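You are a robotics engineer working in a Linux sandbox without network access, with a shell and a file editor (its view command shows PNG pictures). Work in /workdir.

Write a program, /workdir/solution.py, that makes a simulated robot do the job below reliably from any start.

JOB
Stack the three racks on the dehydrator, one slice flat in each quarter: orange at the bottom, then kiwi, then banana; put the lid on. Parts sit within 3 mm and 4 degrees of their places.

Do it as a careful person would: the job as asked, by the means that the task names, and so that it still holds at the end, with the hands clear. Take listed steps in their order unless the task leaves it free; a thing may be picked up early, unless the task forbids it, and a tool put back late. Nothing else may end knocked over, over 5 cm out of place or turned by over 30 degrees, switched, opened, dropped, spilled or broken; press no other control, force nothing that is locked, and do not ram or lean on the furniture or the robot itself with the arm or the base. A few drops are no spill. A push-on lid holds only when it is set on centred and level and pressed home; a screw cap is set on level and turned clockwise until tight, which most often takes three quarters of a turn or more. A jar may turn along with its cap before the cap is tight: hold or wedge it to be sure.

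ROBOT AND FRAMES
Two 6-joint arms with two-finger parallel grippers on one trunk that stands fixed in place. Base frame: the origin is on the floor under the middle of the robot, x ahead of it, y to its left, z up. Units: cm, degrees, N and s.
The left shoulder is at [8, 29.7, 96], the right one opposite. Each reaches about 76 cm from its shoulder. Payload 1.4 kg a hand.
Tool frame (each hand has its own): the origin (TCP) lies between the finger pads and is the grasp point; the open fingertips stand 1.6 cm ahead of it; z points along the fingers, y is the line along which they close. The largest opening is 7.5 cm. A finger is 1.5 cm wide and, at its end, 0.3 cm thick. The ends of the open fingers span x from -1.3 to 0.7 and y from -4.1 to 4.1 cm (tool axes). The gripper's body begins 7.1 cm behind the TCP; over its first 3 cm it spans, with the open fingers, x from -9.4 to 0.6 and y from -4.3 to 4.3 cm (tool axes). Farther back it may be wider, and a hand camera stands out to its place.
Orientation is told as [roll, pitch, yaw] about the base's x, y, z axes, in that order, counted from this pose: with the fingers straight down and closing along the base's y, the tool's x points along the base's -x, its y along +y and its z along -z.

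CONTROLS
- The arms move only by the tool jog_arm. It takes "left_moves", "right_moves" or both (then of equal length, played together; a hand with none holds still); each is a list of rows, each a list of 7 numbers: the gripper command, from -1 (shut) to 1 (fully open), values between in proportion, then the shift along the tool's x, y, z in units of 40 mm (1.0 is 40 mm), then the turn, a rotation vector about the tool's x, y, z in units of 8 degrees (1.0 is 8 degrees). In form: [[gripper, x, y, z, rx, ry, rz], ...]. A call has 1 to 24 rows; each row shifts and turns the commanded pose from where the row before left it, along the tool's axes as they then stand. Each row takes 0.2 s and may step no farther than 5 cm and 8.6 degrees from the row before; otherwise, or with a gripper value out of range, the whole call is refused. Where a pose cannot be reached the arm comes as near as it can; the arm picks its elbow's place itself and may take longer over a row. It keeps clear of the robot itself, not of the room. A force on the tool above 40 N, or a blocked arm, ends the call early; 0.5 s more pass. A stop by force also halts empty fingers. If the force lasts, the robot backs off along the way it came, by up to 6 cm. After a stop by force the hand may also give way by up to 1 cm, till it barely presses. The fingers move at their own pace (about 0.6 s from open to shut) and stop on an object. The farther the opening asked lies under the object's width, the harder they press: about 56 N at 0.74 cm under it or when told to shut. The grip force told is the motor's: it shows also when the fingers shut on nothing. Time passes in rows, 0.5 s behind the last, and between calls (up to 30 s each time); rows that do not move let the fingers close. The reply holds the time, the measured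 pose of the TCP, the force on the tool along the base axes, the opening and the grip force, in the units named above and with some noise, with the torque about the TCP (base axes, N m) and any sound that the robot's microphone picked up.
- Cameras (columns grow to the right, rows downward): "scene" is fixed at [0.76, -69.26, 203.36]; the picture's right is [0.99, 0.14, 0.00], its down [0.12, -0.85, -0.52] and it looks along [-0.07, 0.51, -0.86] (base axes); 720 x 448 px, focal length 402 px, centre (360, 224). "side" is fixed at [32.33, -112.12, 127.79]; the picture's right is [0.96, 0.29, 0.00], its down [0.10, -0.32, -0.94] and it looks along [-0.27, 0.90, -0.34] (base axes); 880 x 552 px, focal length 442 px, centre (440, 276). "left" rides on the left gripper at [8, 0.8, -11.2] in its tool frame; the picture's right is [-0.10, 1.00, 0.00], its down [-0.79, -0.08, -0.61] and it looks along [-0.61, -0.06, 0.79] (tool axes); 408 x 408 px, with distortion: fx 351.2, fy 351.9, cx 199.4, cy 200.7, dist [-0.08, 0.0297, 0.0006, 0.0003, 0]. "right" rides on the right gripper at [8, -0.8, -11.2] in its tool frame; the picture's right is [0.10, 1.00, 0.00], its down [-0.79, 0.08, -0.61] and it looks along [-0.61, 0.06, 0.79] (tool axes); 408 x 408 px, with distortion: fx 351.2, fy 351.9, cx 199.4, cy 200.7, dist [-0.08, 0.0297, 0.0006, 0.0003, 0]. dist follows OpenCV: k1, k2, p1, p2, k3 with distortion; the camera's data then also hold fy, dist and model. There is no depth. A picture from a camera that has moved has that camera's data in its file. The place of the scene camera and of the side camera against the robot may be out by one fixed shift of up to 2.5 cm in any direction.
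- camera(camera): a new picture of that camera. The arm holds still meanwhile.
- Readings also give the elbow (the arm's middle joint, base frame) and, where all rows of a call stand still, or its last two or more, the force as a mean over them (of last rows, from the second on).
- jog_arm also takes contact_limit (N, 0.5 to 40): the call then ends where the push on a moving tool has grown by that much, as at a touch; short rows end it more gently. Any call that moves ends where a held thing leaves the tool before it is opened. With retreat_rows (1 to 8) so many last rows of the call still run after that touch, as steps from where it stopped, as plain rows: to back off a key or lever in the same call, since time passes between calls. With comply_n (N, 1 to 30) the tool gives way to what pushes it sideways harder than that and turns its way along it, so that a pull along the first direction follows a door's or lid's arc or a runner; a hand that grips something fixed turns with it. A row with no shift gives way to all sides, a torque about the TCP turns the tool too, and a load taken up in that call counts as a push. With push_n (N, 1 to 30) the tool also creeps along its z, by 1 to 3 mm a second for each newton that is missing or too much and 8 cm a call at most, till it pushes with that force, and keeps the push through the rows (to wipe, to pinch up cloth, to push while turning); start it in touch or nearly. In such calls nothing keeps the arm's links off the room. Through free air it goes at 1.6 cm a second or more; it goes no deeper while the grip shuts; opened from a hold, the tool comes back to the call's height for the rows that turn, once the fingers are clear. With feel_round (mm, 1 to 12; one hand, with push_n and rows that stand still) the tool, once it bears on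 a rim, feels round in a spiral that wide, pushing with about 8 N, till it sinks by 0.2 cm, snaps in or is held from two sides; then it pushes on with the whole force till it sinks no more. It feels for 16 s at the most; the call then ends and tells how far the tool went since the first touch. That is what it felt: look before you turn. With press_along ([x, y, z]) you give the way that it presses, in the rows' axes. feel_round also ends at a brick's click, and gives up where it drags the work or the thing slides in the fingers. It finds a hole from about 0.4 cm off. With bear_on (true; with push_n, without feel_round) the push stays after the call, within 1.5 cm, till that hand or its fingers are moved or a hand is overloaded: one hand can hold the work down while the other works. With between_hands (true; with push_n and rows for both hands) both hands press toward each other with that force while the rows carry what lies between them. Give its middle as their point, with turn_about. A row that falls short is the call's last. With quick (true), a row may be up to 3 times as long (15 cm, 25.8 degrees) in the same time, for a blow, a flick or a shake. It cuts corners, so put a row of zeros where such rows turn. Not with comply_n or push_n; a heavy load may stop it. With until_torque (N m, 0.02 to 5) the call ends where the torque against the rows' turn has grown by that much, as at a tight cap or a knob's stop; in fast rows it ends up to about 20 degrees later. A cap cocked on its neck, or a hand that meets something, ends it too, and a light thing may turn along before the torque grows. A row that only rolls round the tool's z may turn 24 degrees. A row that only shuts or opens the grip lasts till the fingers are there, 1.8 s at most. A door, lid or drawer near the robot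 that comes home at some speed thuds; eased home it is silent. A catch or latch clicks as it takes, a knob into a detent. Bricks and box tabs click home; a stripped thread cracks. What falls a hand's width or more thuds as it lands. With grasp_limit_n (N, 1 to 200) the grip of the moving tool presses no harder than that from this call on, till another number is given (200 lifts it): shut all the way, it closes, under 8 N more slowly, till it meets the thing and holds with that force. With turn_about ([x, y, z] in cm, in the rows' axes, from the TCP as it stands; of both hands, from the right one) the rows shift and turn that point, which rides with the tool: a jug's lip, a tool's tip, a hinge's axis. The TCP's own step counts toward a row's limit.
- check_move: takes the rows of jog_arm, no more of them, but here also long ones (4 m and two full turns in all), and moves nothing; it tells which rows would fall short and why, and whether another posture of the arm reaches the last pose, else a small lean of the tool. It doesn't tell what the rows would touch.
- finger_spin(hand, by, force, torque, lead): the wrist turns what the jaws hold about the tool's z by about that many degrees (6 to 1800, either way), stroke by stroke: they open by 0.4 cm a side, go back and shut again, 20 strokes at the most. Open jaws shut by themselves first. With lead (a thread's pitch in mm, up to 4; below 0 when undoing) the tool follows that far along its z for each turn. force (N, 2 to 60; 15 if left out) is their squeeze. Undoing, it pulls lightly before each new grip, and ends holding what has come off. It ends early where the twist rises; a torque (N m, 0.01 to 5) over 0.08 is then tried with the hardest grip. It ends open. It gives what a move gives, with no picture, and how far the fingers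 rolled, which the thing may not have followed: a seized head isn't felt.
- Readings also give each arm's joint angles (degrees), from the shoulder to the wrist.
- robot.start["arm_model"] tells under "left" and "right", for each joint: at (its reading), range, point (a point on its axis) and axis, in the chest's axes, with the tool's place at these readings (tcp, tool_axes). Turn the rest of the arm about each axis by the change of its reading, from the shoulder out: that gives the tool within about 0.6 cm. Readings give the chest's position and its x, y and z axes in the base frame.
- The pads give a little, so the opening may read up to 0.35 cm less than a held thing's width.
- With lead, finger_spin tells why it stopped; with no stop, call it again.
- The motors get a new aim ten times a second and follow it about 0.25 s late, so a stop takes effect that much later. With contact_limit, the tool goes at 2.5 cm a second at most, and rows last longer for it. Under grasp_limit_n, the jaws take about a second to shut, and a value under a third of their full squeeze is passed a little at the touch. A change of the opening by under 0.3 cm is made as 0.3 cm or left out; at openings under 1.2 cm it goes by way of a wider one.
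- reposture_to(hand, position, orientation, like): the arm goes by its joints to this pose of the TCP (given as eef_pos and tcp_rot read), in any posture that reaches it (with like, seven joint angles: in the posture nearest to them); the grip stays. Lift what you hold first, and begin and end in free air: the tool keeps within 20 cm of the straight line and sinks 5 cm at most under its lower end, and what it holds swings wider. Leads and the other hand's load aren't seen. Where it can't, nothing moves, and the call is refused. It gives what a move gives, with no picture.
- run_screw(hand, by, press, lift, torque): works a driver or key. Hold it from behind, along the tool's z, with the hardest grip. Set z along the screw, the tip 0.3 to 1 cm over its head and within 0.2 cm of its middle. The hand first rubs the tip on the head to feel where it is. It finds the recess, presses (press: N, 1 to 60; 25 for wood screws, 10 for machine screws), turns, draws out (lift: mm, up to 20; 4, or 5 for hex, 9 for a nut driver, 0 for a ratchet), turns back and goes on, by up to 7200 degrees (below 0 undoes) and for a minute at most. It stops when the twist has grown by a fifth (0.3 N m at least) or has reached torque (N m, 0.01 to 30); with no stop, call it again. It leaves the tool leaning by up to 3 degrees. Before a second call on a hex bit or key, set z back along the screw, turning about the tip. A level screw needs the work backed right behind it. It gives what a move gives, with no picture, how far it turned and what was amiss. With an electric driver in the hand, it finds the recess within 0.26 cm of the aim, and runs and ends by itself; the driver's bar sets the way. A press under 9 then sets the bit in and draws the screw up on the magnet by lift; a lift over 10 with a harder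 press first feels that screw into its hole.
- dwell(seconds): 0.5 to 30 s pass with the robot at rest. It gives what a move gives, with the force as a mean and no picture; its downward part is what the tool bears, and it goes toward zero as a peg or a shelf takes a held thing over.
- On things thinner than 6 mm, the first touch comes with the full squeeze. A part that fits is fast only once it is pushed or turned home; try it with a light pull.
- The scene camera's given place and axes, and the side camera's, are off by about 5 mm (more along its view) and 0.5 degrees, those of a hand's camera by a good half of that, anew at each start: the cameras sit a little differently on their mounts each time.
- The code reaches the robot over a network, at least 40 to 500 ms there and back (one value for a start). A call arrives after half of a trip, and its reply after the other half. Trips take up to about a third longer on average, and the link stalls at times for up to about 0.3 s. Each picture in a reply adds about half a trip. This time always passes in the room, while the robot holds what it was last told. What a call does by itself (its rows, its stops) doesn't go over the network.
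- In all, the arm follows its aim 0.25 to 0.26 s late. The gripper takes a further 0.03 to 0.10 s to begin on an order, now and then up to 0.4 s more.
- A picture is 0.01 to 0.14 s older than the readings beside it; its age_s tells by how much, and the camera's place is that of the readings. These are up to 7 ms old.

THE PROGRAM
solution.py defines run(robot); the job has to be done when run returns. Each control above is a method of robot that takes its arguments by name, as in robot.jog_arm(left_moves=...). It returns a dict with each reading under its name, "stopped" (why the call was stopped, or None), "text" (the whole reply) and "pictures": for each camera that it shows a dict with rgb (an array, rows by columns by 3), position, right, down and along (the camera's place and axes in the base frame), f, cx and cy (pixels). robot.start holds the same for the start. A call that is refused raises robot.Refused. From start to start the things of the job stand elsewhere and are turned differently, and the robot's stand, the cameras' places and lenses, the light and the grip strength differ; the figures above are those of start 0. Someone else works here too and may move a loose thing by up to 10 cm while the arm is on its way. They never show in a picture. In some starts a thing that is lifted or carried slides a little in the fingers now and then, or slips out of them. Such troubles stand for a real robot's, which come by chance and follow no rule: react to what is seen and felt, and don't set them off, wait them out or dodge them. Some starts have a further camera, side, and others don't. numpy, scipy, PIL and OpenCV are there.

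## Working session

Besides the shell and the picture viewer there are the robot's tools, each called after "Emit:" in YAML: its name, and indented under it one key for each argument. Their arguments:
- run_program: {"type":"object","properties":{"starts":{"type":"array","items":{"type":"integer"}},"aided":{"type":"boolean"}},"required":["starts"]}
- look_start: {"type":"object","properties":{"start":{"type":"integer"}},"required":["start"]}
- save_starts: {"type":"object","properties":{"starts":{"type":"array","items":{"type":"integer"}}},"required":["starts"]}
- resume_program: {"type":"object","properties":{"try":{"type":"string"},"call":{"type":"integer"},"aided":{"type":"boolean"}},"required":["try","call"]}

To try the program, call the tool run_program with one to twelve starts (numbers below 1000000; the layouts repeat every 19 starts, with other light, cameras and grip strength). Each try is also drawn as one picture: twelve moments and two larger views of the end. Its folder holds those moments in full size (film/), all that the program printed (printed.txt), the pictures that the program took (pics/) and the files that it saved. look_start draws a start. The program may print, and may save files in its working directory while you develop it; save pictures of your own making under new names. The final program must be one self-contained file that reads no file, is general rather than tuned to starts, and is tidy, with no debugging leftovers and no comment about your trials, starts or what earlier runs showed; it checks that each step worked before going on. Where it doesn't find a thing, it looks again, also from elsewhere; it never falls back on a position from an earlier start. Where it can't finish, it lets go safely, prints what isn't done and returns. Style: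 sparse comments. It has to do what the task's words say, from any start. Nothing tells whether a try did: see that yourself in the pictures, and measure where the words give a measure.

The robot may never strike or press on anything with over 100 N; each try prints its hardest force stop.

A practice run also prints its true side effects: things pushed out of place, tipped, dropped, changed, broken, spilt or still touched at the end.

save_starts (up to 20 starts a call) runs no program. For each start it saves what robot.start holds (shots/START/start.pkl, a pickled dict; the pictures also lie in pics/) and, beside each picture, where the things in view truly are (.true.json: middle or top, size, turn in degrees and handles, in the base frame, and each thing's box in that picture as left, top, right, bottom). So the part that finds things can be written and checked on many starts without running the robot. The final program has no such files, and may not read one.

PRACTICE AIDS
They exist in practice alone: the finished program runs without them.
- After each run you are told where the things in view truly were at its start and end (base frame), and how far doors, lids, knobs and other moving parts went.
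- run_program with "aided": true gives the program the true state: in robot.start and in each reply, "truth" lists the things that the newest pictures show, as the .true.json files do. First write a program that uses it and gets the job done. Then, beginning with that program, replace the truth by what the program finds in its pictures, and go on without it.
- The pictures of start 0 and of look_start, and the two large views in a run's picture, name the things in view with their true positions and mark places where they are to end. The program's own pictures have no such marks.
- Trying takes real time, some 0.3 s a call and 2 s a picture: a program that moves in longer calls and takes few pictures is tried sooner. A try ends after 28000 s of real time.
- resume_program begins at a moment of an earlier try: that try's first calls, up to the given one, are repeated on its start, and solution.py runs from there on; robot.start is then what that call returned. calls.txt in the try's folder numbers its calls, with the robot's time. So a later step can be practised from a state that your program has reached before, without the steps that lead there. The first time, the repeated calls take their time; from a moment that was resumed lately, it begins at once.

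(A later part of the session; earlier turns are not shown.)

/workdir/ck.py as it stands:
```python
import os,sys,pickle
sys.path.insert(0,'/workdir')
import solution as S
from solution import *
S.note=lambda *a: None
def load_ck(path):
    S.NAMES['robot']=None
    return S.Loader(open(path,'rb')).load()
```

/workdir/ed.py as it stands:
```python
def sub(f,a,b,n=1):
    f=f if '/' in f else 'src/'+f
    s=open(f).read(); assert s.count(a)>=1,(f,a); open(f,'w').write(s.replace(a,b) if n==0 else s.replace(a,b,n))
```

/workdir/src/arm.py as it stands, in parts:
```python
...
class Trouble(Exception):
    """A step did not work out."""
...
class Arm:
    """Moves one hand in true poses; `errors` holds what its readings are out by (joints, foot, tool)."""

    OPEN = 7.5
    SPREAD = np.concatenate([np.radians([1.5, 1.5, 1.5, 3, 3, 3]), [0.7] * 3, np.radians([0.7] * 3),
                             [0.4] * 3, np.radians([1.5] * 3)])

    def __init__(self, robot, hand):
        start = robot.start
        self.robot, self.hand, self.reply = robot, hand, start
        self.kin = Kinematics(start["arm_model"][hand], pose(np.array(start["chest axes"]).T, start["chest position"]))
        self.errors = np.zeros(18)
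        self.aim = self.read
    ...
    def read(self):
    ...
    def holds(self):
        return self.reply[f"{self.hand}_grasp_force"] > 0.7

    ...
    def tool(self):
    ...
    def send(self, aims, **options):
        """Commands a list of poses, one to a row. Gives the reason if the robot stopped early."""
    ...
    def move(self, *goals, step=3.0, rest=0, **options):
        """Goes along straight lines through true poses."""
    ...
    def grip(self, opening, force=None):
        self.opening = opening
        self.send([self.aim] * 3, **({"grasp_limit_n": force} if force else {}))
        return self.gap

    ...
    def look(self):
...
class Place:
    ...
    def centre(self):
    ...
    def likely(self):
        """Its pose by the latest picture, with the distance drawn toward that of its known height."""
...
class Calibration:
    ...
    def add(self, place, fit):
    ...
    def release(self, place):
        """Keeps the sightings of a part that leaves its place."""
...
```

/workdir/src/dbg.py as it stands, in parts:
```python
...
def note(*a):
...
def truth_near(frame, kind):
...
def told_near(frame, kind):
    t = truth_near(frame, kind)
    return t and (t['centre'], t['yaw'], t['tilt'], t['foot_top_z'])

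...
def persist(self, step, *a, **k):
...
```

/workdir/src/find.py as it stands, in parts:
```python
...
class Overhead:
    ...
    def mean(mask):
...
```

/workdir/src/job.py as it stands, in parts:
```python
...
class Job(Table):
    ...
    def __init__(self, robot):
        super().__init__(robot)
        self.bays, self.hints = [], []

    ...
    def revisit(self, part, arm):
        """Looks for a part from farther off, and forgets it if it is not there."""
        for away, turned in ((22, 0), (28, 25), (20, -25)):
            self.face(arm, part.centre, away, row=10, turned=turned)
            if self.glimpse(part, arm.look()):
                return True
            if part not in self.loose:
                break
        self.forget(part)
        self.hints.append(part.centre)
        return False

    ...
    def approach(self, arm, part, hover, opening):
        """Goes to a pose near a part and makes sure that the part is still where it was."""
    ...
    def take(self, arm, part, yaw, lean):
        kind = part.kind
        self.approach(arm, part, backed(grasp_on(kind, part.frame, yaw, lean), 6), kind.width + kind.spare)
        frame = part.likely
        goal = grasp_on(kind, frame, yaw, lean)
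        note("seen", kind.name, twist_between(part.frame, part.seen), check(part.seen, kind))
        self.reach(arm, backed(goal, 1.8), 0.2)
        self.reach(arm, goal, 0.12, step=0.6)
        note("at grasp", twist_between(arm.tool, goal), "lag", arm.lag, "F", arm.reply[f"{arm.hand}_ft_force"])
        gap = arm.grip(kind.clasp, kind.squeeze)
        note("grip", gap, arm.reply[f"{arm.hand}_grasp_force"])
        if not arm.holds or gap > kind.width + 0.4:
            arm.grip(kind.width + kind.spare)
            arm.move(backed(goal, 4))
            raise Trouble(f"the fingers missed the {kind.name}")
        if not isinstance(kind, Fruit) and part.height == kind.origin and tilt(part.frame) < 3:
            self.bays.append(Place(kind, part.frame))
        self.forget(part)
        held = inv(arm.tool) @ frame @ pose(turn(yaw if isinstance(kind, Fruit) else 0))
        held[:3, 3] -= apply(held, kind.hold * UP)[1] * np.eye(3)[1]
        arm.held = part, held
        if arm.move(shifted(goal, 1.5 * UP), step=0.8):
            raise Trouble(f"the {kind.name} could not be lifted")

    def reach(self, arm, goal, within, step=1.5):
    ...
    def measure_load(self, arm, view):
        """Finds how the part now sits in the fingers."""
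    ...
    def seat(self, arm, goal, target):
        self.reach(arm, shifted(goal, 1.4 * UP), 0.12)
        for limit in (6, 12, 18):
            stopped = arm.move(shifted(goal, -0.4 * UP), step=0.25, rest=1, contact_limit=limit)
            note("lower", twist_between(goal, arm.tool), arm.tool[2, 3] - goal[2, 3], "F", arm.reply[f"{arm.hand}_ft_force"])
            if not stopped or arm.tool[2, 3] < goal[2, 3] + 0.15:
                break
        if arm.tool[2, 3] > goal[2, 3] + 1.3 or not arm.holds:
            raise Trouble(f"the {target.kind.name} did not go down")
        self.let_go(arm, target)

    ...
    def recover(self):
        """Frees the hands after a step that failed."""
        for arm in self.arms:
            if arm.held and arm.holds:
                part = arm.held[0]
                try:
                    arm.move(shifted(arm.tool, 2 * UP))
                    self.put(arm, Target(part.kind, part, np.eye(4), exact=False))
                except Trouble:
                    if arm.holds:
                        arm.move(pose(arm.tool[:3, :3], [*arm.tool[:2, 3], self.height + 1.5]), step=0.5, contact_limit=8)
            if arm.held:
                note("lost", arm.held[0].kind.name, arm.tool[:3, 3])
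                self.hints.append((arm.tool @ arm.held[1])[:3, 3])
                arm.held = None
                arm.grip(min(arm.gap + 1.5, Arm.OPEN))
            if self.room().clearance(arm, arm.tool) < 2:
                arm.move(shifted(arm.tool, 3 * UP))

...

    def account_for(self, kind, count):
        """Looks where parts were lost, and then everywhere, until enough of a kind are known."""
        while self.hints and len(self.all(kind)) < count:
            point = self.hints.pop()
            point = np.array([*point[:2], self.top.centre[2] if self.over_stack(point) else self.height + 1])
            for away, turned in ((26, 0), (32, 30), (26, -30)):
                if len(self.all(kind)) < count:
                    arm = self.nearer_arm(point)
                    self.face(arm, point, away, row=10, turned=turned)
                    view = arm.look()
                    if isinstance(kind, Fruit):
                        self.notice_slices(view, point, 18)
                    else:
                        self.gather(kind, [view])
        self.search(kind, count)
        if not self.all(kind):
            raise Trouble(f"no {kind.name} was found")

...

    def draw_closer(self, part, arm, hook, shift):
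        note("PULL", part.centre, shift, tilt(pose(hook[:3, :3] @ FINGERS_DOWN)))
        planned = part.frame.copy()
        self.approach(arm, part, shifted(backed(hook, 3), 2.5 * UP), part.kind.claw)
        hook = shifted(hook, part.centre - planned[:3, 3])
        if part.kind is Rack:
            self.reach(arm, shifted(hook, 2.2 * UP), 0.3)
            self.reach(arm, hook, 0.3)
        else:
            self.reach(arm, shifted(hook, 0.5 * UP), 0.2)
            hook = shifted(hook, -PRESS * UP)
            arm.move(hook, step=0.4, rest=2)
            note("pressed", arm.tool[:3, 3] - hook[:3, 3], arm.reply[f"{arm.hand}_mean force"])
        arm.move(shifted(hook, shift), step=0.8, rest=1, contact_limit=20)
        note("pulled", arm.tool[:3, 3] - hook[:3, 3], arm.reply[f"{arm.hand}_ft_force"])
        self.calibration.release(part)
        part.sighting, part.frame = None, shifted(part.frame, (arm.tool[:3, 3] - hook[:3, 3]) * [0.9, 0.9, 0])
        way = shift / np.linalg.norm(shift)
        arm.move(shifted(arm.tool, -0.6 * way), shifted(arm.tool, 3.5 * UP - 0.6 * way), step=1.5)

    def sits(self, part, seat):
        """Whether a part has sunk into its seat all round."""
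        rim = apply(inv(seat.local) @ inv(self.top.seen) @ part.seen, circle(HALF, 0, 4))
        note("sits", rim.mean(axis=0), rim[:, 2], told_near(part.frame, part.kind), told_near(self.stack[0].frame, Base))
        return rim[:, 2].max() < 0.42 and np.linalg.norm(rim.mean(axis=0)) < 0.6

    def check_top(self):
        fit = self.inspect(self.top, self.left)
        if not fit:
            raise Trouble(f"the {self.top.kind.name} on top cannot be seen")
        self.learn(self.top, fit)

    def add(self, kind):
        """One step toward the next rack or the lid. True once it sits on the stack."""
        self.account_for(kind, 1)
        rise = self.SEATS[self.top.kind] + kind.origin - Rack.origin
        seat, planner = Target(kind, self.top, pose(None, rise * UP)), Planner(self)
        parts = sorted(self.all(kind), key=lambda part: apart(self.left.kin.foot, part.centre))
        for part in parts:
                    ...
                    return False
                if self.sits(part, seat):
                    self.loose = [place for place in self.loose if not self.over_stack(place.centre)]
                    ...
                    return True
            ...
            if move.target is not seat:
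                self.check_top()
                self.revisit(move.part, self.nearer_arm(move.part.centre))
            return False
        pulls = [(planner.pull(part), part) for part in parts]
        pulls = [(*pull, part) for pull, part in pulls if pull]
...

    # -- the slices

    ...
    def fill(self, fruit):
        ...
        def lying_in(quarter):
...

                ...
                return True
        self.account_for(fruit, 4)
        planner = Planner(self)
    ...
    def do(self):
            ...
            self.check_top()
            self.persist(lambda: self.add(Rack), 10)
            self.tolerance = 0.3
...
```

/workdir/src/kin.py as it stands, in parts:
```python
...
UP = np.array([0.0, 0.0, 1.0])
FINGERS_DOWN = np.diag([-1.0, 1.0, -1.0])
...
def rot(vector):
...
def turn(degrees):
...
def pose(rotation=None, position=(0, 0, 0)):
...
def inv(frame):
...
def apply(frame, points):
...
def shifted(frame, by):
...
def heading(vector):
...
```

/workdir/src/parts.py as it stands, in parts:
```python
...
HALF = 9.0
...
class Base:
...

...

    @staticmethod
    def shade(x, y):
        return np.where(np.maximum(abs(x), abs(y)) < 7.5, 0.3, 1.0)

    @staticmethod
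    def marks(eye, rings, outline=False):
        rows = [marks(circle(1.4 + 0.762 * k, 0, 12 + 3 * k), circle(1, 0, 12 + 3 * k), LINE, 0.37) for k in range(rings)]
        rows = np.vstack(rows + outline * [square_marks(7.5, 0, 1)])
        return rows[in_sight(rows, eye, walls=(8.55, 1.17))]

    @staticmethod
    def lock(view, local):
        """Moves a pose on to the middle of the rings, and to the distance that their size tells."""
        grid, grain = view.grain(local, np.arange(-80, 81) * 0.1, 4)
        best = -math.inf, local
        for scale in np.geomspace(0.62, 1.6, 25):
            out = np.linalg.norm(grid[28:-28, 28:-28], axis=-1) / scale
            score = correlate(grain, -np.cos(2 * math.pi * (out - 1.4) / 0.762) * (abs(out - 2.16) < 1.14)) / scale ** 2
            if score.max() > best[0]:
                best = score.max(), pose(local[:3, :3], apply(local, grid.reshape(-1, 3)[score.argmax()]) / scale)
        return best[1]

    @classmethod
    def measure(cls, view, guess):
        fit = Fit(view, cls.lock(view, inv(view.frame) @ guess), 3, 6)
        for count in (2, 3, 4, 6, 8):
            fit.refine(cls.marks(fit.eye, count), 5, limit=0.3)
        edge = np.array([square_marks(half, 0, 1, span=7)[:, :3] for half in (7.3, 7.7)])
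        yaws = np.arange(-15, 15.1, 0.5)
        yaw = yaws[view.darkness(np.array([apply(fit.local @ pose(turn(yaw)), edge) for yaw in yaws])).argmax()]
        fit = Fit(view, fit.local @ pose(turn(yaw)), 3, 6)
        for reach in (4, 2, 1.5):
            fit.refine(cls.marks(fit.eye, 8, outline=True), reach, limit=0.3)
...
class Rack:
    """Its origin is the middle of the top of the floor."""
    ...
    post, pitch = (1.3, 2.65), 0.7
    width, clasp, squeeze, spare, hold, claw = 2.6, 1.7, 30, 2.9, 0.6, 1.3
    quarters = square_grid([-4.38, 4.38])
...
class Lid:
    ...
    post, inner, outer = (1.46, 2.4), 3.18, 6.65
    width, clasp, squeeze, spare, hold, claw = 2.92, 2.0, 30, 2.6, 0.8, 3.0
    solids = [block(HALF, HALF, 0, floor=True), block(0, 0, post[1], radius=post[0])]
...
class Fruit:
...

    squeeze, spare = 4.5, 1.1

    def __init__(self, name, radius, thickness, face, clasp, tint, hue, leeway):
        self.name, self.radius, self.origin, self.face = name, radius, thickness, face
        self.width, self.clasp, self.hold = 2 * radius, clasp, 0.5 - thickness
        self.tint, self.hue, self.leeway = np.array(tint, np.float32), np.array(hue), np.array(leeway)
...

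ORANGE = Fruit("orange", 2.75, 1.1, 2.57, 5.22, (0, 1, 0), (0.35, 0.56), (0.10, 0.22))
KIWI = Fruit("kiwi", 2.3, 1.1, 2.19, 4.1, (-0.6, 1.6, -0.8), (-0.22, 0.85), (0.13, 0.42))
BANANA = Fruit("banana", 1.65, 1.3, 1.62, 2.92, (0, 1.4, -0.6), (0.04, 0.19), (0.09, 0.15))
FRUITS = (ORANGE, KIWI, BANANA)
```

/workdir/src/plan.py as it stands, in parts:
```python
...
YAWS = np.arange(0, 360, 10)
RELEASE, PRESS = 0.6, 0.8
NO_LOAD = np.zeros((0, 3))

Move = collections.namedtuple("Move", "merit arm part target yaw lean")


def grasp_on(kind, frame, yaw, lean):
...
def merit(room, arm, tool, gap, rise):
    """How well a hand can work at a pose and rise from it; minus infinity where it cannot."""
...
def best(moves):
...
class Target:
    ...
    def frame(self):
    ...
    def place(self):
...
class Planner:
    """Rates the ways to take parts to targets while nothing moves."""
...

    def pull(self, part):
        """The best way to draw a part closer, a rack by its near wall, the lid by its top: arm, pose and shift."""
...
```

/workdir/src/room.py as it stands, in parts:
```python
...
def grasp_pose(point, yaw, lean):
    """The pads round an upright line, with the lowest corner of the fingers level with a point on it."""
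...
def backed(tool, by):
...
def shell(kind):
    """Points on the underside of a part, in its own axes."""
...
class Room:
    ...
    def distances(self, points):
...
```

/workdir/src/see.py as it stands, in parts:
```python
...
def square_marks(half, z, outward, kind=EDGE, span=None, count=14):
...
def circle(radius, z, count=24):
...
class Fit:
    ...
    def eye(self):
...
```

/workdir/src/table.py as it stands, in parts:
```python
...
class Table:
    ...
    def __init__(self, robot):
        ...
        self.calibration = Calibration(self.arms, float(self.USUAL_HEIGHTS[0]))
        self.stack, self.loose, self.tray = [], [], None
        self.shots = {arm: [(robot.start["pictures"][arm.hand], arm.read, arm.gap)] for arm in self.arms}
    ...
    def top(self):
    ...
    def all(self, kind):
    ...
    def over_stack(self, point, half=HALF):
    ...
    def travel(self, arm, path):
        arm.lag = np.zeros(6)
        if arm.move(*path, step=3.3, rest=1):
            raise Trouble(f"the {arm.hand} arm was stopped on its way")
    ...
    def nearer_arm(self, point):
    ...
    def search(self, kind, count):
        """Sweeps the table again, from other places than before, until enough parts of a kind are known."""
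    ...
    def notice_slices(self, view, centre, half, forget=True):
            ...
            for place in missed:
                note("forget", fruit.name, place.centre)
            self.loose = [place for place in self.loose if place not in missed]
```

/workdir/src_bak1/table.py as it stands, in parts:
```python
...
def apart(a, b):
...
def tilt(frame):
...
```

```bash
cd /workdir && cat > /tmp/p.py <<'E'
import sys; sys.path.insert(0,'/workdir')
from ed import *
# grips
sub('parts.py',"width, clasp, squeeze, spare, hold, claw = 2.6, 1.7, 30, 2.9, 0.6, 1.3","width, spare, ease, squeeze, hold = 2.6, 2.9, 0.6, 30, 0.6")
sub('parts.py',"width, clasp, squeeze, spare, hold, claw = 2.92, 2.0, 30, 2.6, 0.8, 3.0","width, spare, ease, squeeze, hold = 2.92, 2.6, 0.6, 30, 0.8")
sub('parts.py',"    squeeze, spare = 4.5, 1.1\n","    spare = 1.1\n")
sub('parts.py',"face, clasp, tint","face, ease, squeeze, tint")
sub('parts.py',"self.width, self.clasp, self.hold = 2 * radius, clasp, 0.5 - thickness","self.width, self.ease, self.squeeze, self.hold = 2 * radius, ease, squeeze, 0.5 - thickness")
sub('parts.py',"2.57, 5.22,","2.57, 0.42, 1.5,"); sub('parts.py',"2.19, 4.1,","2.19, 0.32, 1.0,"); sub('parts.py',"1.62, 2.92,","1.62, 0.35, 1.0,")
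sub('arm.py','''        return self.reply[f"{self.hand}_grasp_force"] > 0.7''','''        return bool(self.held) and -1.3 < self.gap - self.held[0].kind.width < 0.25''')
sub('arm.py',"[self.aim] * 3, **(","[self.aim] * 2, **(")
sub('job.py','''        gap = arm.grip(kind.clasp, kind.squeeze)
        note("grip", gap, arm.reply[f"{arm.hand}_grasp_force"])
        if not arm.holds or gap > kind.width + 0.4:
            arm.grip(kind.width + kind.spare)
''','''        # Jaws that start to shut from close by meet the part gently.
        first = arm.grip(kind.width + kind.ease, Arm.UNLIMITED)
        arm.grip(0, kind.squeeze)
        note("grip", first, arm.gap, arm.reply[f"{arm.hand}_grasp_force"])
        held = inv(arm.tool) @ frame @ pose(turn(yaw if isinstance(kind, Fruit) else 0))
        held[1, 3] -= apply(held, kind.hold * UP)[1]
        arm.held = part, held
        if not arm.holds:
            arm.held = None
            arm.grip(max(kind.width, arm.gap) + kind.spare)
''')
sub('job.py','''        held = inv(arm.tool) @ frame @ pose(turn(yaw if isinstance(kind, Fruit) else 0))
        held[:3, 3] -= apply(held, kind.hold * UP)[1] * np.eye(3)[1]
        arm.held = part, held
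        if arm.move(''','''        if arm.move(''')
sub('arm.py',"    OPEN = 7.5\n","    OPEN, UNLIMITED = 7.5, 200\n")
sub('arm.py',"        self.opening = opening\n        self.send(","        self.opening = min(opening, self.OPEN)\n        self.send(")
sub('table.py',"        if arm.move(*path, step=3.3, rest=1):","        if arm.move(*path, step=3.3, rest=1, **({} if arm.held else {\"grasp_limit_n\": Arm.UNLIMITED})):")
# pulling
s=open('src/plan.py').read()
s=s[:s.index('    def pull(self, part):')]+'''    @staticmethod
    def hooks(arm, part, way):
        """Where fingertips can draw a part along: worth, point, lean and the idle travel."""
        if part.kind is Rack:
            wall = 8.6 / np.abs(way @ part.frame[:3, :2]).max()
            for lean, inside, depth in itertools.product((28, 36, 44, 50, 55), (1.4, 2, 2.6, 3.2, 3.8), (1.2, 2.0)):
                idle = inside - (depth - 0.3) * math.tan(math.radians(lean))
                yield depth - lean / 30 - idle, part.centre + (wall - inside) * way + (Rack.top - depth) * UP, lean, idle
        else:
            # Past some 44 degrees of lean the pads no longer touch the lid, only the smooth fingers do.
            for lean, inside in itertools.product((28, 33, 37, 40, 43, 47, 51), (0.8, 1.3, 2)):
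                points = apply(part.frame, square_marks(HALF - inside, 0, 1, span=7, count=7)[:, :3])
                yield inside - (lean / 38) ** 6, min(points, key=lambda point: apart(point, arm.kin.foot)), lean, 0

    def pull(self, part):
        """The best way to draw a part closer, a rack by its near wall, the lid by its top."""
        arm, pulls = self.table.nearer_arm(part.centre), []
        room, others = self.table.room(), self.table.room(part)
        toward = heading(arm.kin.foot - part.centre)
        lengths = np.arange(0.5, np.clip(apart(arm.kin.foot, part.centre) - (56 if part.kind is Rack else 62), 6, 18), 0.5)
        for aside in range(-40, 41, 10):
            way = turn(toward + aside)[:, 0]
            underside = apply(part.frame, shell(part.kind)) + 0.9 * UP
            length = np.cumprod([others.distances(underside + length * way).min() > 0.3 for length in lengths]).sum() / 2
            for worth, point, lean, idle in self.hooks(arm, part, way) if length >= 1 else ():
                yaw, gain = heading(point - arm.kin.foot), length * math.cos(math.radians(aside))
                start = grasp_pose(point, yaw, lean)
                end = grasp_pose(point + (length + idle) * way, yaw, lean if part.kind is Rack else max(lean - 1.5 * gain, 28))
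                worth += gain / 2 + min(merit(room, arm, start, CLAW, 2), merit(others, arm, end, CLAW, 0))
                pulls.append(Pull(worth, arm, part, start, end))
        return best(pull for pull in pulls if np.isfinite(pull.merit))
'''
s=s.replace('RELEASE, PRESS = 0.6, 0.8','RELEASE, CLAW = 0.6, 1.3').replace('''yaw lean")
''','''yaw lean")
Pull = collections.namedtuple("Pull", "merit arm part start end")
''')
open('src/plan.py','w').write(s)
s=open('src/job.py').read()
a=s.index('    def draw_closer('); b=s.index('    def sits(')
s=s[:a]+'''    def draw_closer(self, pull):
        arm, part, planned = pull.arm, pull.part, pull.part.centre.copy()
        note("PULL", part.kind.name, part.centre, (pull.end - pull.start)[:3, 3], tilt(pose(pull.start[:3, :3] @ FINGERS_DOWN)))
        self.approach(arm, part, shifted(backed(pull.start, 3), 3 * UP), CLAW)
        start, end = (shifted(tool, part.likely[:3, 3] - planned) for tool in (pull.start, pull.end))
        way = (end - start)[:3, 3] * [1, 1, 0] / apart(start[:3, 3], end[:3, 3])
        if part.kind is Rack:
            self.reach(arm, shifted(start, 2.2 * UP), 0.3)
            self.reach(arm, start, 0.3)
            arm.move(end, step=0.8, rest=1, contact_limit=20)
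        else:
            press = pose(rot([0, math.radians(4), 0]), [1.9, 0, 0.3])
            self.reach(arm, shifted(start, 0.5 * UP), 0.2)
            arm.move(start, start @ press, end @ press, step=0.5, rest=1)
        note("pulled", arm.tool[:3, 3] - start[:3, 3], arm.reply[f"{arm.hand}_ft_force"])
        self.calibration.release(part)
        part.sighting, part.frame = None, shifted(part.frame, (arm.tool - start)[:3, 3] * [0.9, 0.9, 0])
        free = shifted(arm.tool, -0.6 * way * (part.kind is Rack))
        arm.move(free, shifted(free, 3.5 * UP), step=1.5)
        self.revisit(part, arm)
        note("drawn", part.centre - planned)

'''+s[b:]
a=s.index('    def sits('); b=s.index('    def check_top(')
s=s[:a]+'''    def sits(self, frame, seat):
        """Whether a part in this pose has sunk into its seat all round."""
        rim = apply(inv(seat) @ frame, circle(HALF, 0, 4))
        note("sits", rim.mean(axis=0), rim[:, 2], told_near(frame, Rack), told_near(self.stack[0].frame, Base))
        return rim[:, 2].max() < 0.45 and np.linalg.norm(rim.mean(axis=0)) < 0.7

'''+s[b:]
s=s.replace("if self.sits(part, seat):","if self.sits(part.seen, self.top.seen @ seat.local):")
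a=s.index('        pulls = [(planner.pull(part)'); b=s.index('    # -- the slices')
s=s[:a]+'''        pull = best(planner.pull(part) for part in parts)
        if not pull:
            raise Trouble(f"the {kind.name} is out of reach")
        self.draw_closer(pull)
        return False

'''+s[b:]
s=s.replace('''        if arm.tool[2, 3] > goal[2, 3] + 1.3 or not arm.holds:
''','''        self.measure_load(arm, arm.look())
        if target.exact and not self.sits(arm.tool @ arm.held[1], target.frame):
''')
s=s.replace('''        self.account_for(kind, 1)
        rise''','''        self.account_for(kind, 1)
        if not any(self.over_stack(part.centre, 14) for part in self.all(kind)):
            self.check_top()
        rise''')
s=s.replace('''                self.check_top()
                self.revisit(move.part''','''                self.revisit(move.part''')
s=s.replace('''            self.check_top()
            self.persist(lambda: self.add(Rack), 10)''','''            self.persist(lambda: self.add(Rack), 10)''')
s=s.replace('''    def account_for(self, kind, count):
        """Looks where parts were lost, and then everywhere, until enough of a kind are known."""''','''    def account_for(self, kind, count, least):
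        """Looks where parts were lost while some of a kind are missing, and everywhere if too few are left."""''')
s=s.replace('''        self.search(kind, count)
        if not self.all(kind):''','''        self.search(kind, least)
        if len(self.all(kind)) < least:''')
s=s.replace("self.account_for(kind, 1)","self.account_for(kind, 4 - len(self.stack) if kind is Rack else 1, 1)")
s=s.replace("self.account_for(fruit, 4)","self.account_for(fruit, 4, 1 + sum(bool(lying_in(quarter)) for quarter in quarters))")
open('src/job.py','w').write(s)
sub('table.py','''                note("forget", fruit.name, place.centre)
''','''                note("forget", fruit.name, place.centre)
                self.hints.append((fruit, place.centre))
''')
sub('table.py',"        self.stack, self.loose, self.tray = [], [], None","        self.stack, self.loose, self.hints, self.tray = [], [], [], None")
sub('job.py',"        self.bays, self.hints = [], []","        self.bays = []")
sub('job.py',"        self.hints.append(part.centre)","        self.hints.append((part.kind, part.centre))")
sub('job.py',"self.hints.append((arm.tool @ arm.held[1])[:3, 3])","self.hints.append((arm.held[0].kind, (arm.tool @ arm.held[1])[:3, 3]))")
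sub('job.py','''        while self.hints and len(self.all(kind)) < count:
            point = self.hints.pop()
            point = np''','''        points = {tuple(np.round(point[:2] / 5)): point for lost, point in self.hints if lost is kind}
        self.hints = [hint for hint in self.hints if hint[0] is not kind]
        for point in reversed(points.values()):
            point = np''')
sub('dbg.py','''    t = truth_near(frame, kind)
    return t and (t['centre'], t['yaw'], t['tilt'], t['foot_top_z'])''','''    t = truth_near(frame, kind)
    return t and 'T%s %d t%d' % (t['centre'], t['yaw'] % 90, t['tilt'])''')
E
python /tmp/p.py && ./mk.sh && cat > e5.py <<'E'
from ck import *
for p in ['runs/011_start1/ck51.pkl','runs/014_start15/ck51.pkl','runs/014_start18/ck53.pkl','runs/014_start3/ck50.pkl']:
    job=load_ck(p)
    for part in job.all(Lid)+job.all(Rack):
        q=Planner(job).pull(part)
        print(p,part.kind.name,'%.1f'%apart(job.nearer_arm(part.centre).kin.foot,part.centre),q and (round(q.merit,2),q.arm.hand,apply(inv(part.frame)@q.start,[.65,0,1.6]),(q.end-q.start)[:3,3],[round(tilt(pose(t[:3,:3]@FINGERS_DOWN))) for t in q[3:]]))
E
python e5.py
```

```text
1979 ../solution.py
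runs/011_start1/ck51.pkl lid 74.3 (np.float64(9.25), 'right', array([-7.19, -7.06, -0.  ]), array([-9.12, -6.66,  0.07]), [40, 28])
runs/011_start1/ck51.pkl rack 71.7 (np.float64(4.39), 'left', array([-5.11, -6.16,  1.6 ]), array([-5.9 , -8.15,  0.  ]), [44, 44])
runs/011_start1/ck51.pkl rack 61.1 (np.float64(4.82), 'left', array([-2.59,  5.77,  1.6 ]), array([-7.74, -0.97,  0.  ]), [28, 28])
runs/011_start1/ck51.pkl rack 46.6 (np.float64(5.42), 'left', array([-2.39,  5.89,  1.6 ]), array([-7.4 , -2.45,  0.  ]), [28, 28])
runs/014_start15/ck51.pkl lid 74.5 (np.float64(6.46), 'right', array([-7.16, -7.02, -0.  ]), array([-3.96, -7.38,  0.08]), [43, 33])
runs/014_start15/ck51.pkl rack 70.7 (np.float64(1.89), 'left', array([-0.89,  6.16,  1.6 ]), array([-2.96,  0.06,  0.  ]), [44, 44])
runs/014_start15/ck51.pkl rack 62.3 (np.float64(5.08), 'left', array([-5.71, -1.51,  1.6 ]), array([-7.6 , -1.72,  0.  ]), [28, 28])
runs/014_start15/ck51.pkl rack 50.7 (np.float64(5.4), 'left', array([-2.43,  5.9 ,  1.6 ]), array([-7.51, -2.08,  0.  ]), [28, 28])
runs/014_start18/ck53.pkl lid 71.1 (np.float64(6.97), 'right', array([-7.26, -7.08,  0.  ]), array([-3.08, -4.47,  0.02]), [33, 28])
runs/014_start18/ck53.pkl rack 67.8 (np.float64(3.34), 'left', array([-0.46,  5.64,  1.6 ]), array([-4.46,  0.06,  0.  ]), [36, 36])
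runs/014_start18/ck53.pkl rack 57.2 (np.float64(5.21), 'left', array([-2.45,  5.86,  1.6 ]), array([-7.43, -2.37,  0.  ]), [28, 28])
runs/014_start18/ck53.pkl rack 46.6 (np.float64(5.59), 'left', array([-6.31, -0.28,  1.6 ]), array([-7.16, -0.72,  0.  ]), [28, 28])
runs/014_start3/ck50.pkl lid 68.8 (np.float64(7.49), 'right', array([-7.27, -7.05,  0.  ]), array([-3.25, -4.35,  0.02]), [33, 28])
runs/014_start3/ck50.pkl rack 65.4 (np.float64(4.63), 'left', array([-5.95,  3.98,  1.6 ]), array([-6.41, -6.27,  0.  ]), [36, 36])
runs/014_start3/ck50.pkl rack 55.9 (np.float64(5.52), 'left', array([-5.92,  2.29,  1.6 ]), array([-6.52, -4.27,  0.  ]), [28, 28])
runs/014_start3/ck50.pkl rack 41.9 (np.float64(5.52), 'left', array([-1.49,  5.81,  1.6 ]), array([-7.76, -0.73,  0.  ]), [28, 28])
```

Emit:
run_program:
  starts: [0,2,4,6,9,12,15,16]
  aided: true

```text
start 0: the program ran to its end; ended at 748 s after 340 calls; force stops 0; side effects: none; picture: runs/016_start0/film.png
truly, at the start (base frame, cm): dehydrator base middle [49.5, 28.6, 78.2], turned 95.0 degrees; drying rack middle [44.2, 48.3, 76.0], turned -81.0 degrees; orange slice middle [55.4, 11.0, 75.0], turned 97.0 degrees; orange slice middle [56.3, 3.7, 75.0], turned 147.0 degrees; orange slice middle [57.2, -3.7, 75.0], turned -163.0 degrees; orange slice middle [69.5, -11.7, 74.5], turned -106.0 degrees; drying rack middle [65.8, 59.0, 76.0], turned -84.0 degrees; kiwi slice middle [48.4, 10.2, 75.0], turned 97.0 degrees; kiwi slice middle [49.3, 2.8, 75.0], turned 147.0 degrees; kiwi slice middle [50.2, -4.5, 75.0], turned -163.0 degrees; kiwi slice middle [51.2, -11.9, 75.0], turned -113.0 degrees; drying rack middle [40.6, 77.7, 76.0], turned -77.0 degrees; banana slice middle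 [40.7, 6.4, 75.1], turned 14.0 degrees; banana slice middle [41.4, 0.5, 75.1], turned 44.0 degrees; banana slice middle [44.3, -5.3, 75.1], turned -163.0 degrees; banana slice middle [45.2, -12.6, 75.1], turned -113.0 degrees
truly, at the end (base frame, cm): dehydrator base middle [49.5, 28.6, 78.2], turned 95.0 degrees; drying rack middle [49.6, 28.6, 83.8], turned -175.0 degrees; orange slice middle [54.4, 24.6, 82.7], turned 7.0 degrees; orange slice middle [45.5, 26.6, 83.0], turned 121.0 degrees; orange slice middle [53.5, 33.4, 82.7], turned -83.0 degrees; orange slice middle [69.5, -11.7, 74.5], turned -106.0 degrees; drying rack middle [65.8, 59.0, 76.0], turned -84.0 degrees; kiwi slice middle [48.4, 10.2, 75.0], turned 97.0 degrees; kiwi slice middle [49.3, 2.8, 75.0], turned 147.0 degrees; kiwi slice middle [50.3, -4.5, 75.0], turned -163.0 degrees; kiwi slice middle [51.2, -11.9, 75.0], turned -113.0 degrees; drying rack middle [40.6, 77.7, 76.0], turned -77.0 degrees; banana slice middle [40.7, 6.4, 75.1], turned 14.0 degrees; banana slice middle [41.4, 0.5, 75.1], turned 44.0 degrees; banana slice middle [44.3, -5.3, 75.1], turned -163.0 degrees; banana slice middle [45.2, -12.6, 75.1], turned -113.0 degrees
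solution.py:1463: RuntimeWarning: invalid value encountered in multiply
  cost = abs(LEANS - 12) / 30 + target.exact * np.where(LEANS > 42, math.inf, np.maximum(LEANS - 28, 0) / 10)
gave up too many tries failed

start 2: the program ran to its end; ended at 2790 s after 1385 calls; force stops 0; side effects: dry banana1 broken; dry banana2 broken; picture: runs/016_start2/film.png
truly, at the start (base frame, cm): dehydrator base middle [38.4, 40.6, 78.2], turned -48.0 degrees; drying rack middle [21.3, 57.2, 76.0], turned -62.0 degrees; orange slice middle [50.5, 27.2, 75.0], turned 122.0 degrees; orange slice middle [54.4, 20.9, 75.0], turned 172.0 degrees; orange slice middle [58.3, 14.6, 75.0], turned -138.0 degrees; orange slice middle [62.1, 8.3, 75.0], turned -88.0 degrees; drying rack middle [40.4, 68.1, 76.0], turned 39.0 degrees; kiwi slice middle [44.6, 23.5, 75.0], turned 122.0 degrees; kiwi slice middle [48.4, 17.2, 75.0], turned 172.0 degrees; kiwi slice middle [52.3, 10.9, 75.0], turned -138.0 degrees; kiwi slice middle [56.2, 4.6, 75.0], turned -88.0 degrees; drying rack middle [10.2, 79.5, 76.0], turned 106.0 degrees; banana slice middle [39.4, 20.4, 75.1], turned 122.0 degrees; banana slice middle [43.3, 14.1, 75.1], turned 172.0 degrees; banana slice middle [47.2, 7.8, 75.1], turned -138.0 degrees; banana slice middle [51.1, 1.5, 75.1], turned -88.0 degrees
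truly, at the end (base frame, cm): dehydrator base middle [38.4, 40.6, 78.2], turned -48.0 degrees; drying rack middle [38.4, 40.7, 83.8], turned -139.0 degrees; orange slice middle [32.3, 41.1, 82.7], turned 139.0 degrees; orange slice middle [38.8, 46.7, 82.7], turned -92.0 degrees; orange slice middle [37.9, 34.5, 82.7], turned -108.0 degrees; orange slice middle [44.5, 40.4, 82.7], turned -72.0 degrees; drying rack middle [38.4, 40.7, 90.4], turned -48.0 degrees; kiwi slice middle [37.9, 34.6, 86.0], turned 153.0 degrees; kiwi slice middle [32.3, 41.2, 86.0], turned -167.0 degrees; kiwi slice middle [44.4, 40.4, 86.0], turned -122.0 degrees; kiwi slice middle [38.8, 46.8, 86.0], turned 29.0 degrees; drying rack middle [38.4, 40.8, 87.1], turned 41.0 degrees; banana slice middle [44.6, 40.6, 89.8], turned 167.0 degrees; banana slice middle [44.7, 40.4, 89.1], turned -146.0 degrees; banana slice middle [38.7, 46.7, 89.4], turned -81.0 degrees; banana slice middle [44.8, 40.8, 90.7], turned -47.0 degrees
gave up too many tries failed

start 4: the program ran to its end; ended at 1118 s after 685 calls; force stops 0; side effects: none; picture: runs/016_start4/film.png
truly, at the start (base frame, cm): dehydrator base middle [49.3, 18.4, 78.2], turned -115.0 degrees; drying rack middle [57.2, 41.3, 76.0], turned -120.0 degrees; orange slice middle [43.7, 2.5, 75.0], turned 58.0 degrees; orange slice middle [39.8, -3.8, 75.0], turned 108.0 degrees; orange slice middle [35.9, -10.1, 75.0], turned 158.0 degrees; orange slice middle [32.0, -16.4, 75.0], turned -152.0 degrees; drying rack middle [77.0, 28.9, 76.0], turned 140.0 degrees; kiwi slice middle [37.7, 6.2, 75.0], turned 58.0 degrees; kiwi slice middle [33.8, -0.1, 75.0], turned 108.0 degrees; kiwi slice middle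 [29.9, -6.4, 75.0], turned 158.0 degrees; kiwi slice middle [26.1, -12.7, 75.0], turned -152.0 degrees; drying rack middle [75.2, 57.7, 76.0], turned -53.0 degrees; banana slice middle [30.7, 9.6, 75.1], turned -147.0 degrees; banana slice middle [28.7, 3.1, 75.1], turned 108.0 degrees; banana slice middle [24.8, -3.2, 75.1], turned 158.0 degrees; banana slice middle [21.0, -9.5, 75.1], turned -152.0 degrees
truly, at the end (base frame, cm): dehydrator base middle [49.3, 18.4, 78.2], turned -116.0 degrees; drying rack middle [49.5, 18.4, 83.8], turned -116.0 degrees; orange slice middle [55.4, 20.6, 82.7], turned 169.0 degrees; orange slice middle [51.5, 12.6, 82.7], turned 138.0 degrees; orange slice middle [47.4, 24.1, 82.7], turned -77.0 degrees; drying rack middle [49.6, 18.4, 90.4], turned 154.0 degrees; kiwi slice middle [51.7, 12.6, 86.0], turned 62.0 degrees; kiwi slice middle [47.5, 24.3, 86.0], turned 148.0 degrees; kiwi slice middle [43.8, 16.4, 86.0], turned -123.0 degrees; kiwi slice middle [55.3, 20.5, 86.0], turned -61.0 degrees; drying rack middle [49.6, 18.5, 87.1], turned -116.0 degrees; banana slice middle [30.7, 9.6, 75.1], turned -147.0 degrees; banana slice middle [43.7, 16.4, 89.4], turned 138.0 degrees; banana slice middle [24.8, -3.2, 75.1], turned 158.0 degrees; banana slice middle [21.0, -9.5, 75.1], turned -152.0 degrees; dehydrator lid middle [55.9, -28.3, 75.9], turned 133.0 degrees
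gave up too many tries failed

start 6: the program ran to its end; ended at 700 s after 322 calls; force stops 0; side effects: none; picture: runs/016_start6/film.png
truly, at the start (base frame, cm): dehydrator base middle [53.6, 19.1, 78.2], turned -82.0 degrees; drying rack middle [47.8, 40.6, 76.0], turned -86.0 degrees; orange slice middle [57.2, 1.4, 75.0], turned 92.0 degrees; orange slice middle [57.5, -6.0, 75.0], turned 142.0 degrees; orange slice middle [57.7, -13.3, 75.0], turned -168.0 degrees; orange slice middle [58.0, -20.7, 75.0], turned -118.0 degrees; drying rack middle [72.1, 43.9, 76.0], turned 17.0 degrees; kiwi slice middle [50.2, 1.2, 75.0], turned 92.0 degrees; kiwi slice middle [50.5, -6.2, 75.0], turned 142.0 degrees; kiwi slice middle [50.7, -13.6, 75.0], turned -168.0 degrees; kiwi slice middle [51.0, -21.0, 75.0], turned -118.0 degrees; drying rack middle [46.9, 62.8, 76.0], turned -101.0 degrees; banana slice middle [44.2, 1.0, 75.1], turned 92.0 degrees; banana slice middle [44.5, -6.4, 75.1], turned 142.0 degrees; banana slice middle [44.7, -13.8, 75.1], turned -168.0 degrees; banana slice middle [45.0, -21.2, 75.1], turned -118.0 degrees
truly, at the end (base frame, cm): dehydrator base middle [53.6, 19.1, 78.2], turned -82.0 degrees; drying rack middle [53.7, 19.1, 83.8], turned -172.0 degrees; orange slice middle [58.5, 15.5, 82.7], turned 74.0 degrees; orange slice middle [57.5, -6.0, 75.0], turned 142.0 degrees; orange slice middle [57.7, -13.3, 75.0], turned -168.0 degrees; orange slice middle [58.0, -20.7, 75.0], turned -118.0 degrees; drying rack middle [72.1, 43.9, 76.0], turned 17.0 degrees; kiwi slice middle [50.2, 1.2, 75.0], turned 92.0 degrees; kiwi slice middle [50.5, -6.2, 75.0], turned 142.0 degrees; kiwi slice middle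 [50.7, -13.6, 75.0], turned -168.0 degrees; kiwi slice middle [51.0, -21.0, 75.0], turned -118.0 degrees; drying rack middle [53.9, 65.5, 76.0], turned -99.0 degrees; banana slice middle [44.2, 1.0, 75.1], turned 92.0 degrees; banana slice middle [44.5, -6.4, 75.1], turned 142.0 degrees; banana slice middle [44.7, -13.8, 75.1], turned -168.0 degrees; banana slice middle [45.0, -21.2, 75.1], turned -118.0 degrees
solution.py:1463: RuntimeWarning: invalid value encountered in multiply
  cost = abs(LEANS - 12) / 30 + target.exact * np.where(LEANS > 42, math.inf, np.maximum(LEANS - 28, 0) / 10)
gave up too many tries failed

start 9: the program ran to its end; ended at 776 s after 382 calls; force stops 0; side effects: none; picture: runs/016_start9/film.png
truly, at the start (base frame, cm): dehydrator base middle [40.5, 39.8, 78.2], turned -90.0 degrees; drying rack middle [43.2, 60.3, 76.0], turned -98.0 degrees; orange slice middle [46.3, 20.5, 75.0], turned 79.0 degrees; orange slice middle [44.9, 13.2, 75.0], turned 129.0 degrees; orange slice middle [43.6, 5.9, 75.0], turned 179.0 degrees; orange slice middle [42.2, -1.3, 75.0], turned -131.0 degrees; drying rack middle [64.8, 63.0, 76.0], turned -98.0 degrees; kiwi slice middle [39.4, 21.8, 75.0], turned 79.0 degrees; kiwi slice middle [38.1, 14.5, 75.0], turned 129.0 degrees; kiwi slice middle [36.7, 7.2, 75.0], turned 179.0 degrees; kiwi slice middle [35.3, -0.1, 75.0], turned -131.0 degrees; drying rack middle [45.1, 81.2, 76.0], turned -99.0 degrees; banana slice middle [33.5, 22.9, 75.1], turned 79.0 degrees; banana slice middle [32.2, 15.6, 75.1], turned 129.0 degrees; banana slice middle [30.8, 8.3, 75.1], turned 179.0 degrees; banana slice middle [29.4, 1.0, 75.1], turned -131.0 degrees
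truly, at the end (base frame, cm): dehydrator base middle [40.5, 39.8, 78.2], turned -90.0 degrees; drying rack middle [40.5, 39.7, 83.8], turned -90.0 degrees; orange slice middle [36.1, 44.2, 82.7], turned 94.0 degrees; orange slice middle [36.1, 35.3, 82.7], turned -48.0 degrees; orange slice middle [44.9, 35.5, 82.7], turned -116.0 degrees; drying rack middle [40.7, 39.8, 90.4], turned -90.0 degrees; kiwi slice middle [44.8, 35.5, 86.0], turned 24.0 degrees; kiwi slice middle [44.8, 44.1, 86.0], turned -156.0 degrees; kiwi slice middle [36.1, 44.2, 86.0], turned -116.0 degrees; kiwi slice middle [36.1, 35.3, 86.0], turned -26.0 degrees; drying rack middle [40.6, 39.7, 87.1], turned -90.0 degrees; banana slice middle [45.1, 44.0, 89.4], turned 99.0 degrees; banana slice middle [36.2, 35.4, 89.4], turned 168.0 degrees; banana slice middle [45.0, 35.4, 89.4], turned -135.0 degrees; banana slice middle [36.1, 44.1, 89.4], turned -66.0 degrees; dehydrator lid middle [40.8, 39.8, 93.6], turned 180.0 degrees

start 12: the program ran to its end; ended at 376 s after 195 calls; force stops 0; side effects: none; picture: runs/016_start12/film.png
truly, at the start (base frame, cm): dehydrator base middle [56.8, 2.7, 78.2], turned -93.0 degrees; drying rack middle [55.1, 24.4, 76.0], turned -89.0 degrees; orange slice middle [57.9, -15.3, 75.0], turned 89.0 degrees; orange slice middle [57.8, -22.7, 75.0], turned 139.0 degrees; orange slice middle [57.6, -30.1, 75.0], turned -171.0 degrees; orange slice middle [57.5, -37.5, 75.0], turned -121.0 degrees; drying rack middle [77.0, 26.1, 76.0], turned -97.0 degrees; kiwi slice middle [50.9, -15.1, 75.0], turned 89.0 degrees; kiwi slice middle [50.8, -22.5, 75.0], turned 139.0 degrees; kiwi slice middle [50.6, -29.9, 75.0], turned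 -171.0 degrees; kiwi slice middle [50.5, -37.3, 75.0], turned -121.0 degrees; drying rack middle [56.1, 48.6, 76.0], turned 91.0 degrees; banana slice middle [42.7, -17.5, 75.1], turned -107.0 degrees; banana slice middle [42.6, -23.7, 75.1], turned 151.0 degrees; banana slice middle [44.6, -29.8, 75.1], turned -171.0 degrees; banana slice middle [44.5, -37.2, 75.1], turned -121.0 degrees
truly, at the end (base frame, cm): dehydrator base middle [56.8, 2.7, 78.2], turned -93.0 degrees; drying rack middle [56.8, 2.6, 83.8], turned -93.0 degrees; orange slice middle [57.9, -15.3, 75.0], turned 89.0 degrees; orange slice middle [52.7, 7.4, 82.7], turned 124.0 degrees; orange slice middle [51.9, -1.5, 82.7], turned -155.0 degrees; orange slice middle [57.5, -37.5, 75.0], turned -121.0 degrees; drying rack middle [77.0, 26.1, 76.0], turned -97.0 degrees; kiwi slice middle [50.9, -15.1, 75.0], turned 89.0 degrees; kiwi slice middle [50.8, -22.5, 75.0], turned 139.0 degrees; kiwi slice middle [50.6, -29.9, 75.0], turned -171.0 degrees; kiwi slice middle [50.5, -37.3, 75.0], turned -121.0 degrees; drying rack middle [56.1, 48.6, 76.0], turned 91.0 degrees; banana slice middle [42.7, -17.5, 75.1], turned -107.0 degrees; banana slice middle [42.6, -23.7, 75.1], turned 151.0 degrees; banana slice middle [44.6, -29.8, 75.1], turned -171.0 degrees; banana slice middle [44.5, -37.2, 75.1], turned -121.0 degrees
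solution.py:1463: RuntimeWarning: invalid value encountered in multiply
  cost = abs(LEANS - 12) / 30 + target.exact * np.where(LEANS > 42, math.inf, np.maximum(LEANS - 28, 0) / 10)
gave up too many tries failed

start 15: the program ran to its end; ended at 1029 s after 471 calls; force stops 0; side effects: none; picture: runs/016_start15/film.png
truly, at the start (base frame, cm): dehydrator base middle [52.0, 30.3, 78.2], turned -96.0 degrees; drying rack middle [50.4, 51.8, 76.0], turned -96.0 degrees; orange slice middle [55.0, 12.2, 75.0], turned 89.0 degrees; orange slice middle [54.9, 4.8, 75.0], turned 139.0 degrees; orange slice middle [54.8, -2.6, 75.0], turned -171.0 degrees; orange slice middle [54.7, -10.0, 75.0], turned -121.0 degrees; drying rack middle [71.6, 53.1, 76.0], turned -99.0 degrees; kiwi slice middle [48.0, 12.3, 75.0], turned 89.0 degrees; kiwi slice middle [47.9, 4.9, 75.0], turned 139.0 degrees; kiwi slice middle [47.8, -2.5, 75.0], turned -171.0 degrees; kiwi slice middle [47.7, -9.9, 75.0], turned -121.0 degrees; drying rack middle [50.4, 72.3, 76.0], turned -90.0 degrees; banana slice middle [40.7, 11.2, 75.1], turned 47.0 degrees; banana slice middle [41.9, 5.0, 75.1], turned 139.0 degrees; banana slice middle [41.8, -2.4, 75.1], turned -171.0 degrees; banana slice middle [41.7, -9.8, 75.1], turned -121.0 degrees
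truly, at the end (base frame, cm): dehydrator base middle [52.0, 30.3, 78.2], turned -96.0 degrees; drying rack middle [52.0, 30.3, 83.8], turned -96.0 degrees; orange slice middle [48.1, 35.1, 82.7], turned 68.0 degrees; orange slice middle [47.1, 26.4, 82.7], turned 153.0 degrees; orange slice middle [55.8, 25.7, 82.7], turned 168.0 degrees; orange slice middle [56.7, 34.1, 82.7], turned -41.0 degrees; drying rack middle [52.2, 30.3, 90.4], turned -96.0 degrees; kiwi slice middle [56.0, 25.5, 86.0], turned 96.0 degrees; kiwi slice middle [47.3, 26.4, 86.0], turned 153.0 degrees; kiwi slice middle [48.2, 35.0, 86.0], turned -124.0 degrees; kiwi slice middle [56.9, 34.1, 86.0], turned -51.0 degrees; drying rack middle [52.1, 30.2, 87.1], turned -96.0 degrees; banana slice middle [47.4, 26.4, 89.4], turned 61.0 degrees; banana slice middle [48.3, 35.1, 89.4], turned 178.0 degrees; banana slice middle [56.0, 25.6, 89.4], turned -136.0 degrees; banana slice middle [56.8, 34.1, 89.4], turned -71.0 degrees
solution.py:1463: RuntimeWarning: invalid value encountered in multiply
  cost = abs(LEANS - 12) / 30 + target.exact * np.where(LEANS > 42, math.inf, np.maximum(LEANS - 28, 0) / 10)
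gave up too many tries failed

start 16: the program ran to its end; ended at 743 s after 423 calls; force stops 0; side effects: none; picture: runs/016_start16/film.png
truly, at the start (base frame, cm): dehydrator base middle [49.5, 29.9, 78.2], turned 88.0 degrees; drying rack middle [47.9, 50.4, 76.0], turned -90.0 degrees; orange slice middle [56.0, 14.1, 75.0], turned 92.0 degrees; orange slice middle [56.2, 6.8, 75.0], turned 142.0 degrees; orange slice middle [56.4, -0.6, 75.0], turned -168.0 degrees; orange slice middle [56.7, -8.0, 75.0], turned -118.0 degrees; drying rack middle [69.6, 56.5, 76.0], turned -86.0 degrees; kiwi slice middle [49.0, 13.9, 75.0], turned 92.0 degrees; kiwi slice middle [49.2, 6.5, 75.0], turned 142.0 degrees; kiwi slice middle [49.4, -0.9, 75.0], turned -168.0 degrees; kiwi slice middle [49.7, -8.3, 75.0], turned -118.0 degrees; drying rack middle [48.3, 75.8, 76.0], turned -87.0 degrees; banana slice middle [40.9, 12.5, 75.1], turned -148.0 degrees; banana slice middle [43.2, 6.3, 75.1], turned 142.0 degrees; banana slice middle [43.4, -1.1, 75.1], turned -168.0 degrees; banana slice middle [43.4, -6.2, 75.1], turned 176.0 degrees
truly, at the end (base frame, cm): dehydrator base middle [49.5, 29.9, 78.2], turned 88.0 degrees; drying rack middle [49.6, 30.0, 83.8], turned -92.0 degrees; orange slice middle [45.3, 25.6, 82.7], turned 144.0 degrees; orange slice middle [45.4, 34.3, 82.7], turned 179.0 degrees; orange slice middle [53.8, 25.5, 82.7], turned 175.0 degrees; orange slice middle [54.1, 34.1, 82.7], turned -35.0 degrees; drying rack middle [49.8, 30.0, 90.4], turned -92.0 degrees; kiwi slice middle [45.5, 34.6, 86.0], turned 130.0 degrees; kiwi slice middle [45.1, 25.6, 86.0], turned 159.0 degrees; kiwi slice middle [54.0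, 25.3, 86.0], turned -171.0 degrees; kiwi slice middle [54.2, 34.2, 86.0], turned -45.0 degrees; drying rack middle [49.7, 30.0, 87.1], turned -92.0 degrees; banana slice middle [54.0, 25.3, 89.4], turned -156.0 degrees; banana slice middle [45.5, 34.4, 89.4], turned -179.0 degrees; banana slice middle [45.4, 25.6, 89.4], turned -135.0 degrees; banana slice middle [54.2, 34.2, 89.4], turned -143.0 degrees
solution.py:1463: RuntimeWarning: invalid value encountered in multiply
  cost = abs(LEANS - 12) / 30 + target.exact * np.where(LEANS > 42, math.inf, np.maximum(LEANS - 28, 0) / 10)
gave up too many tries failed
```

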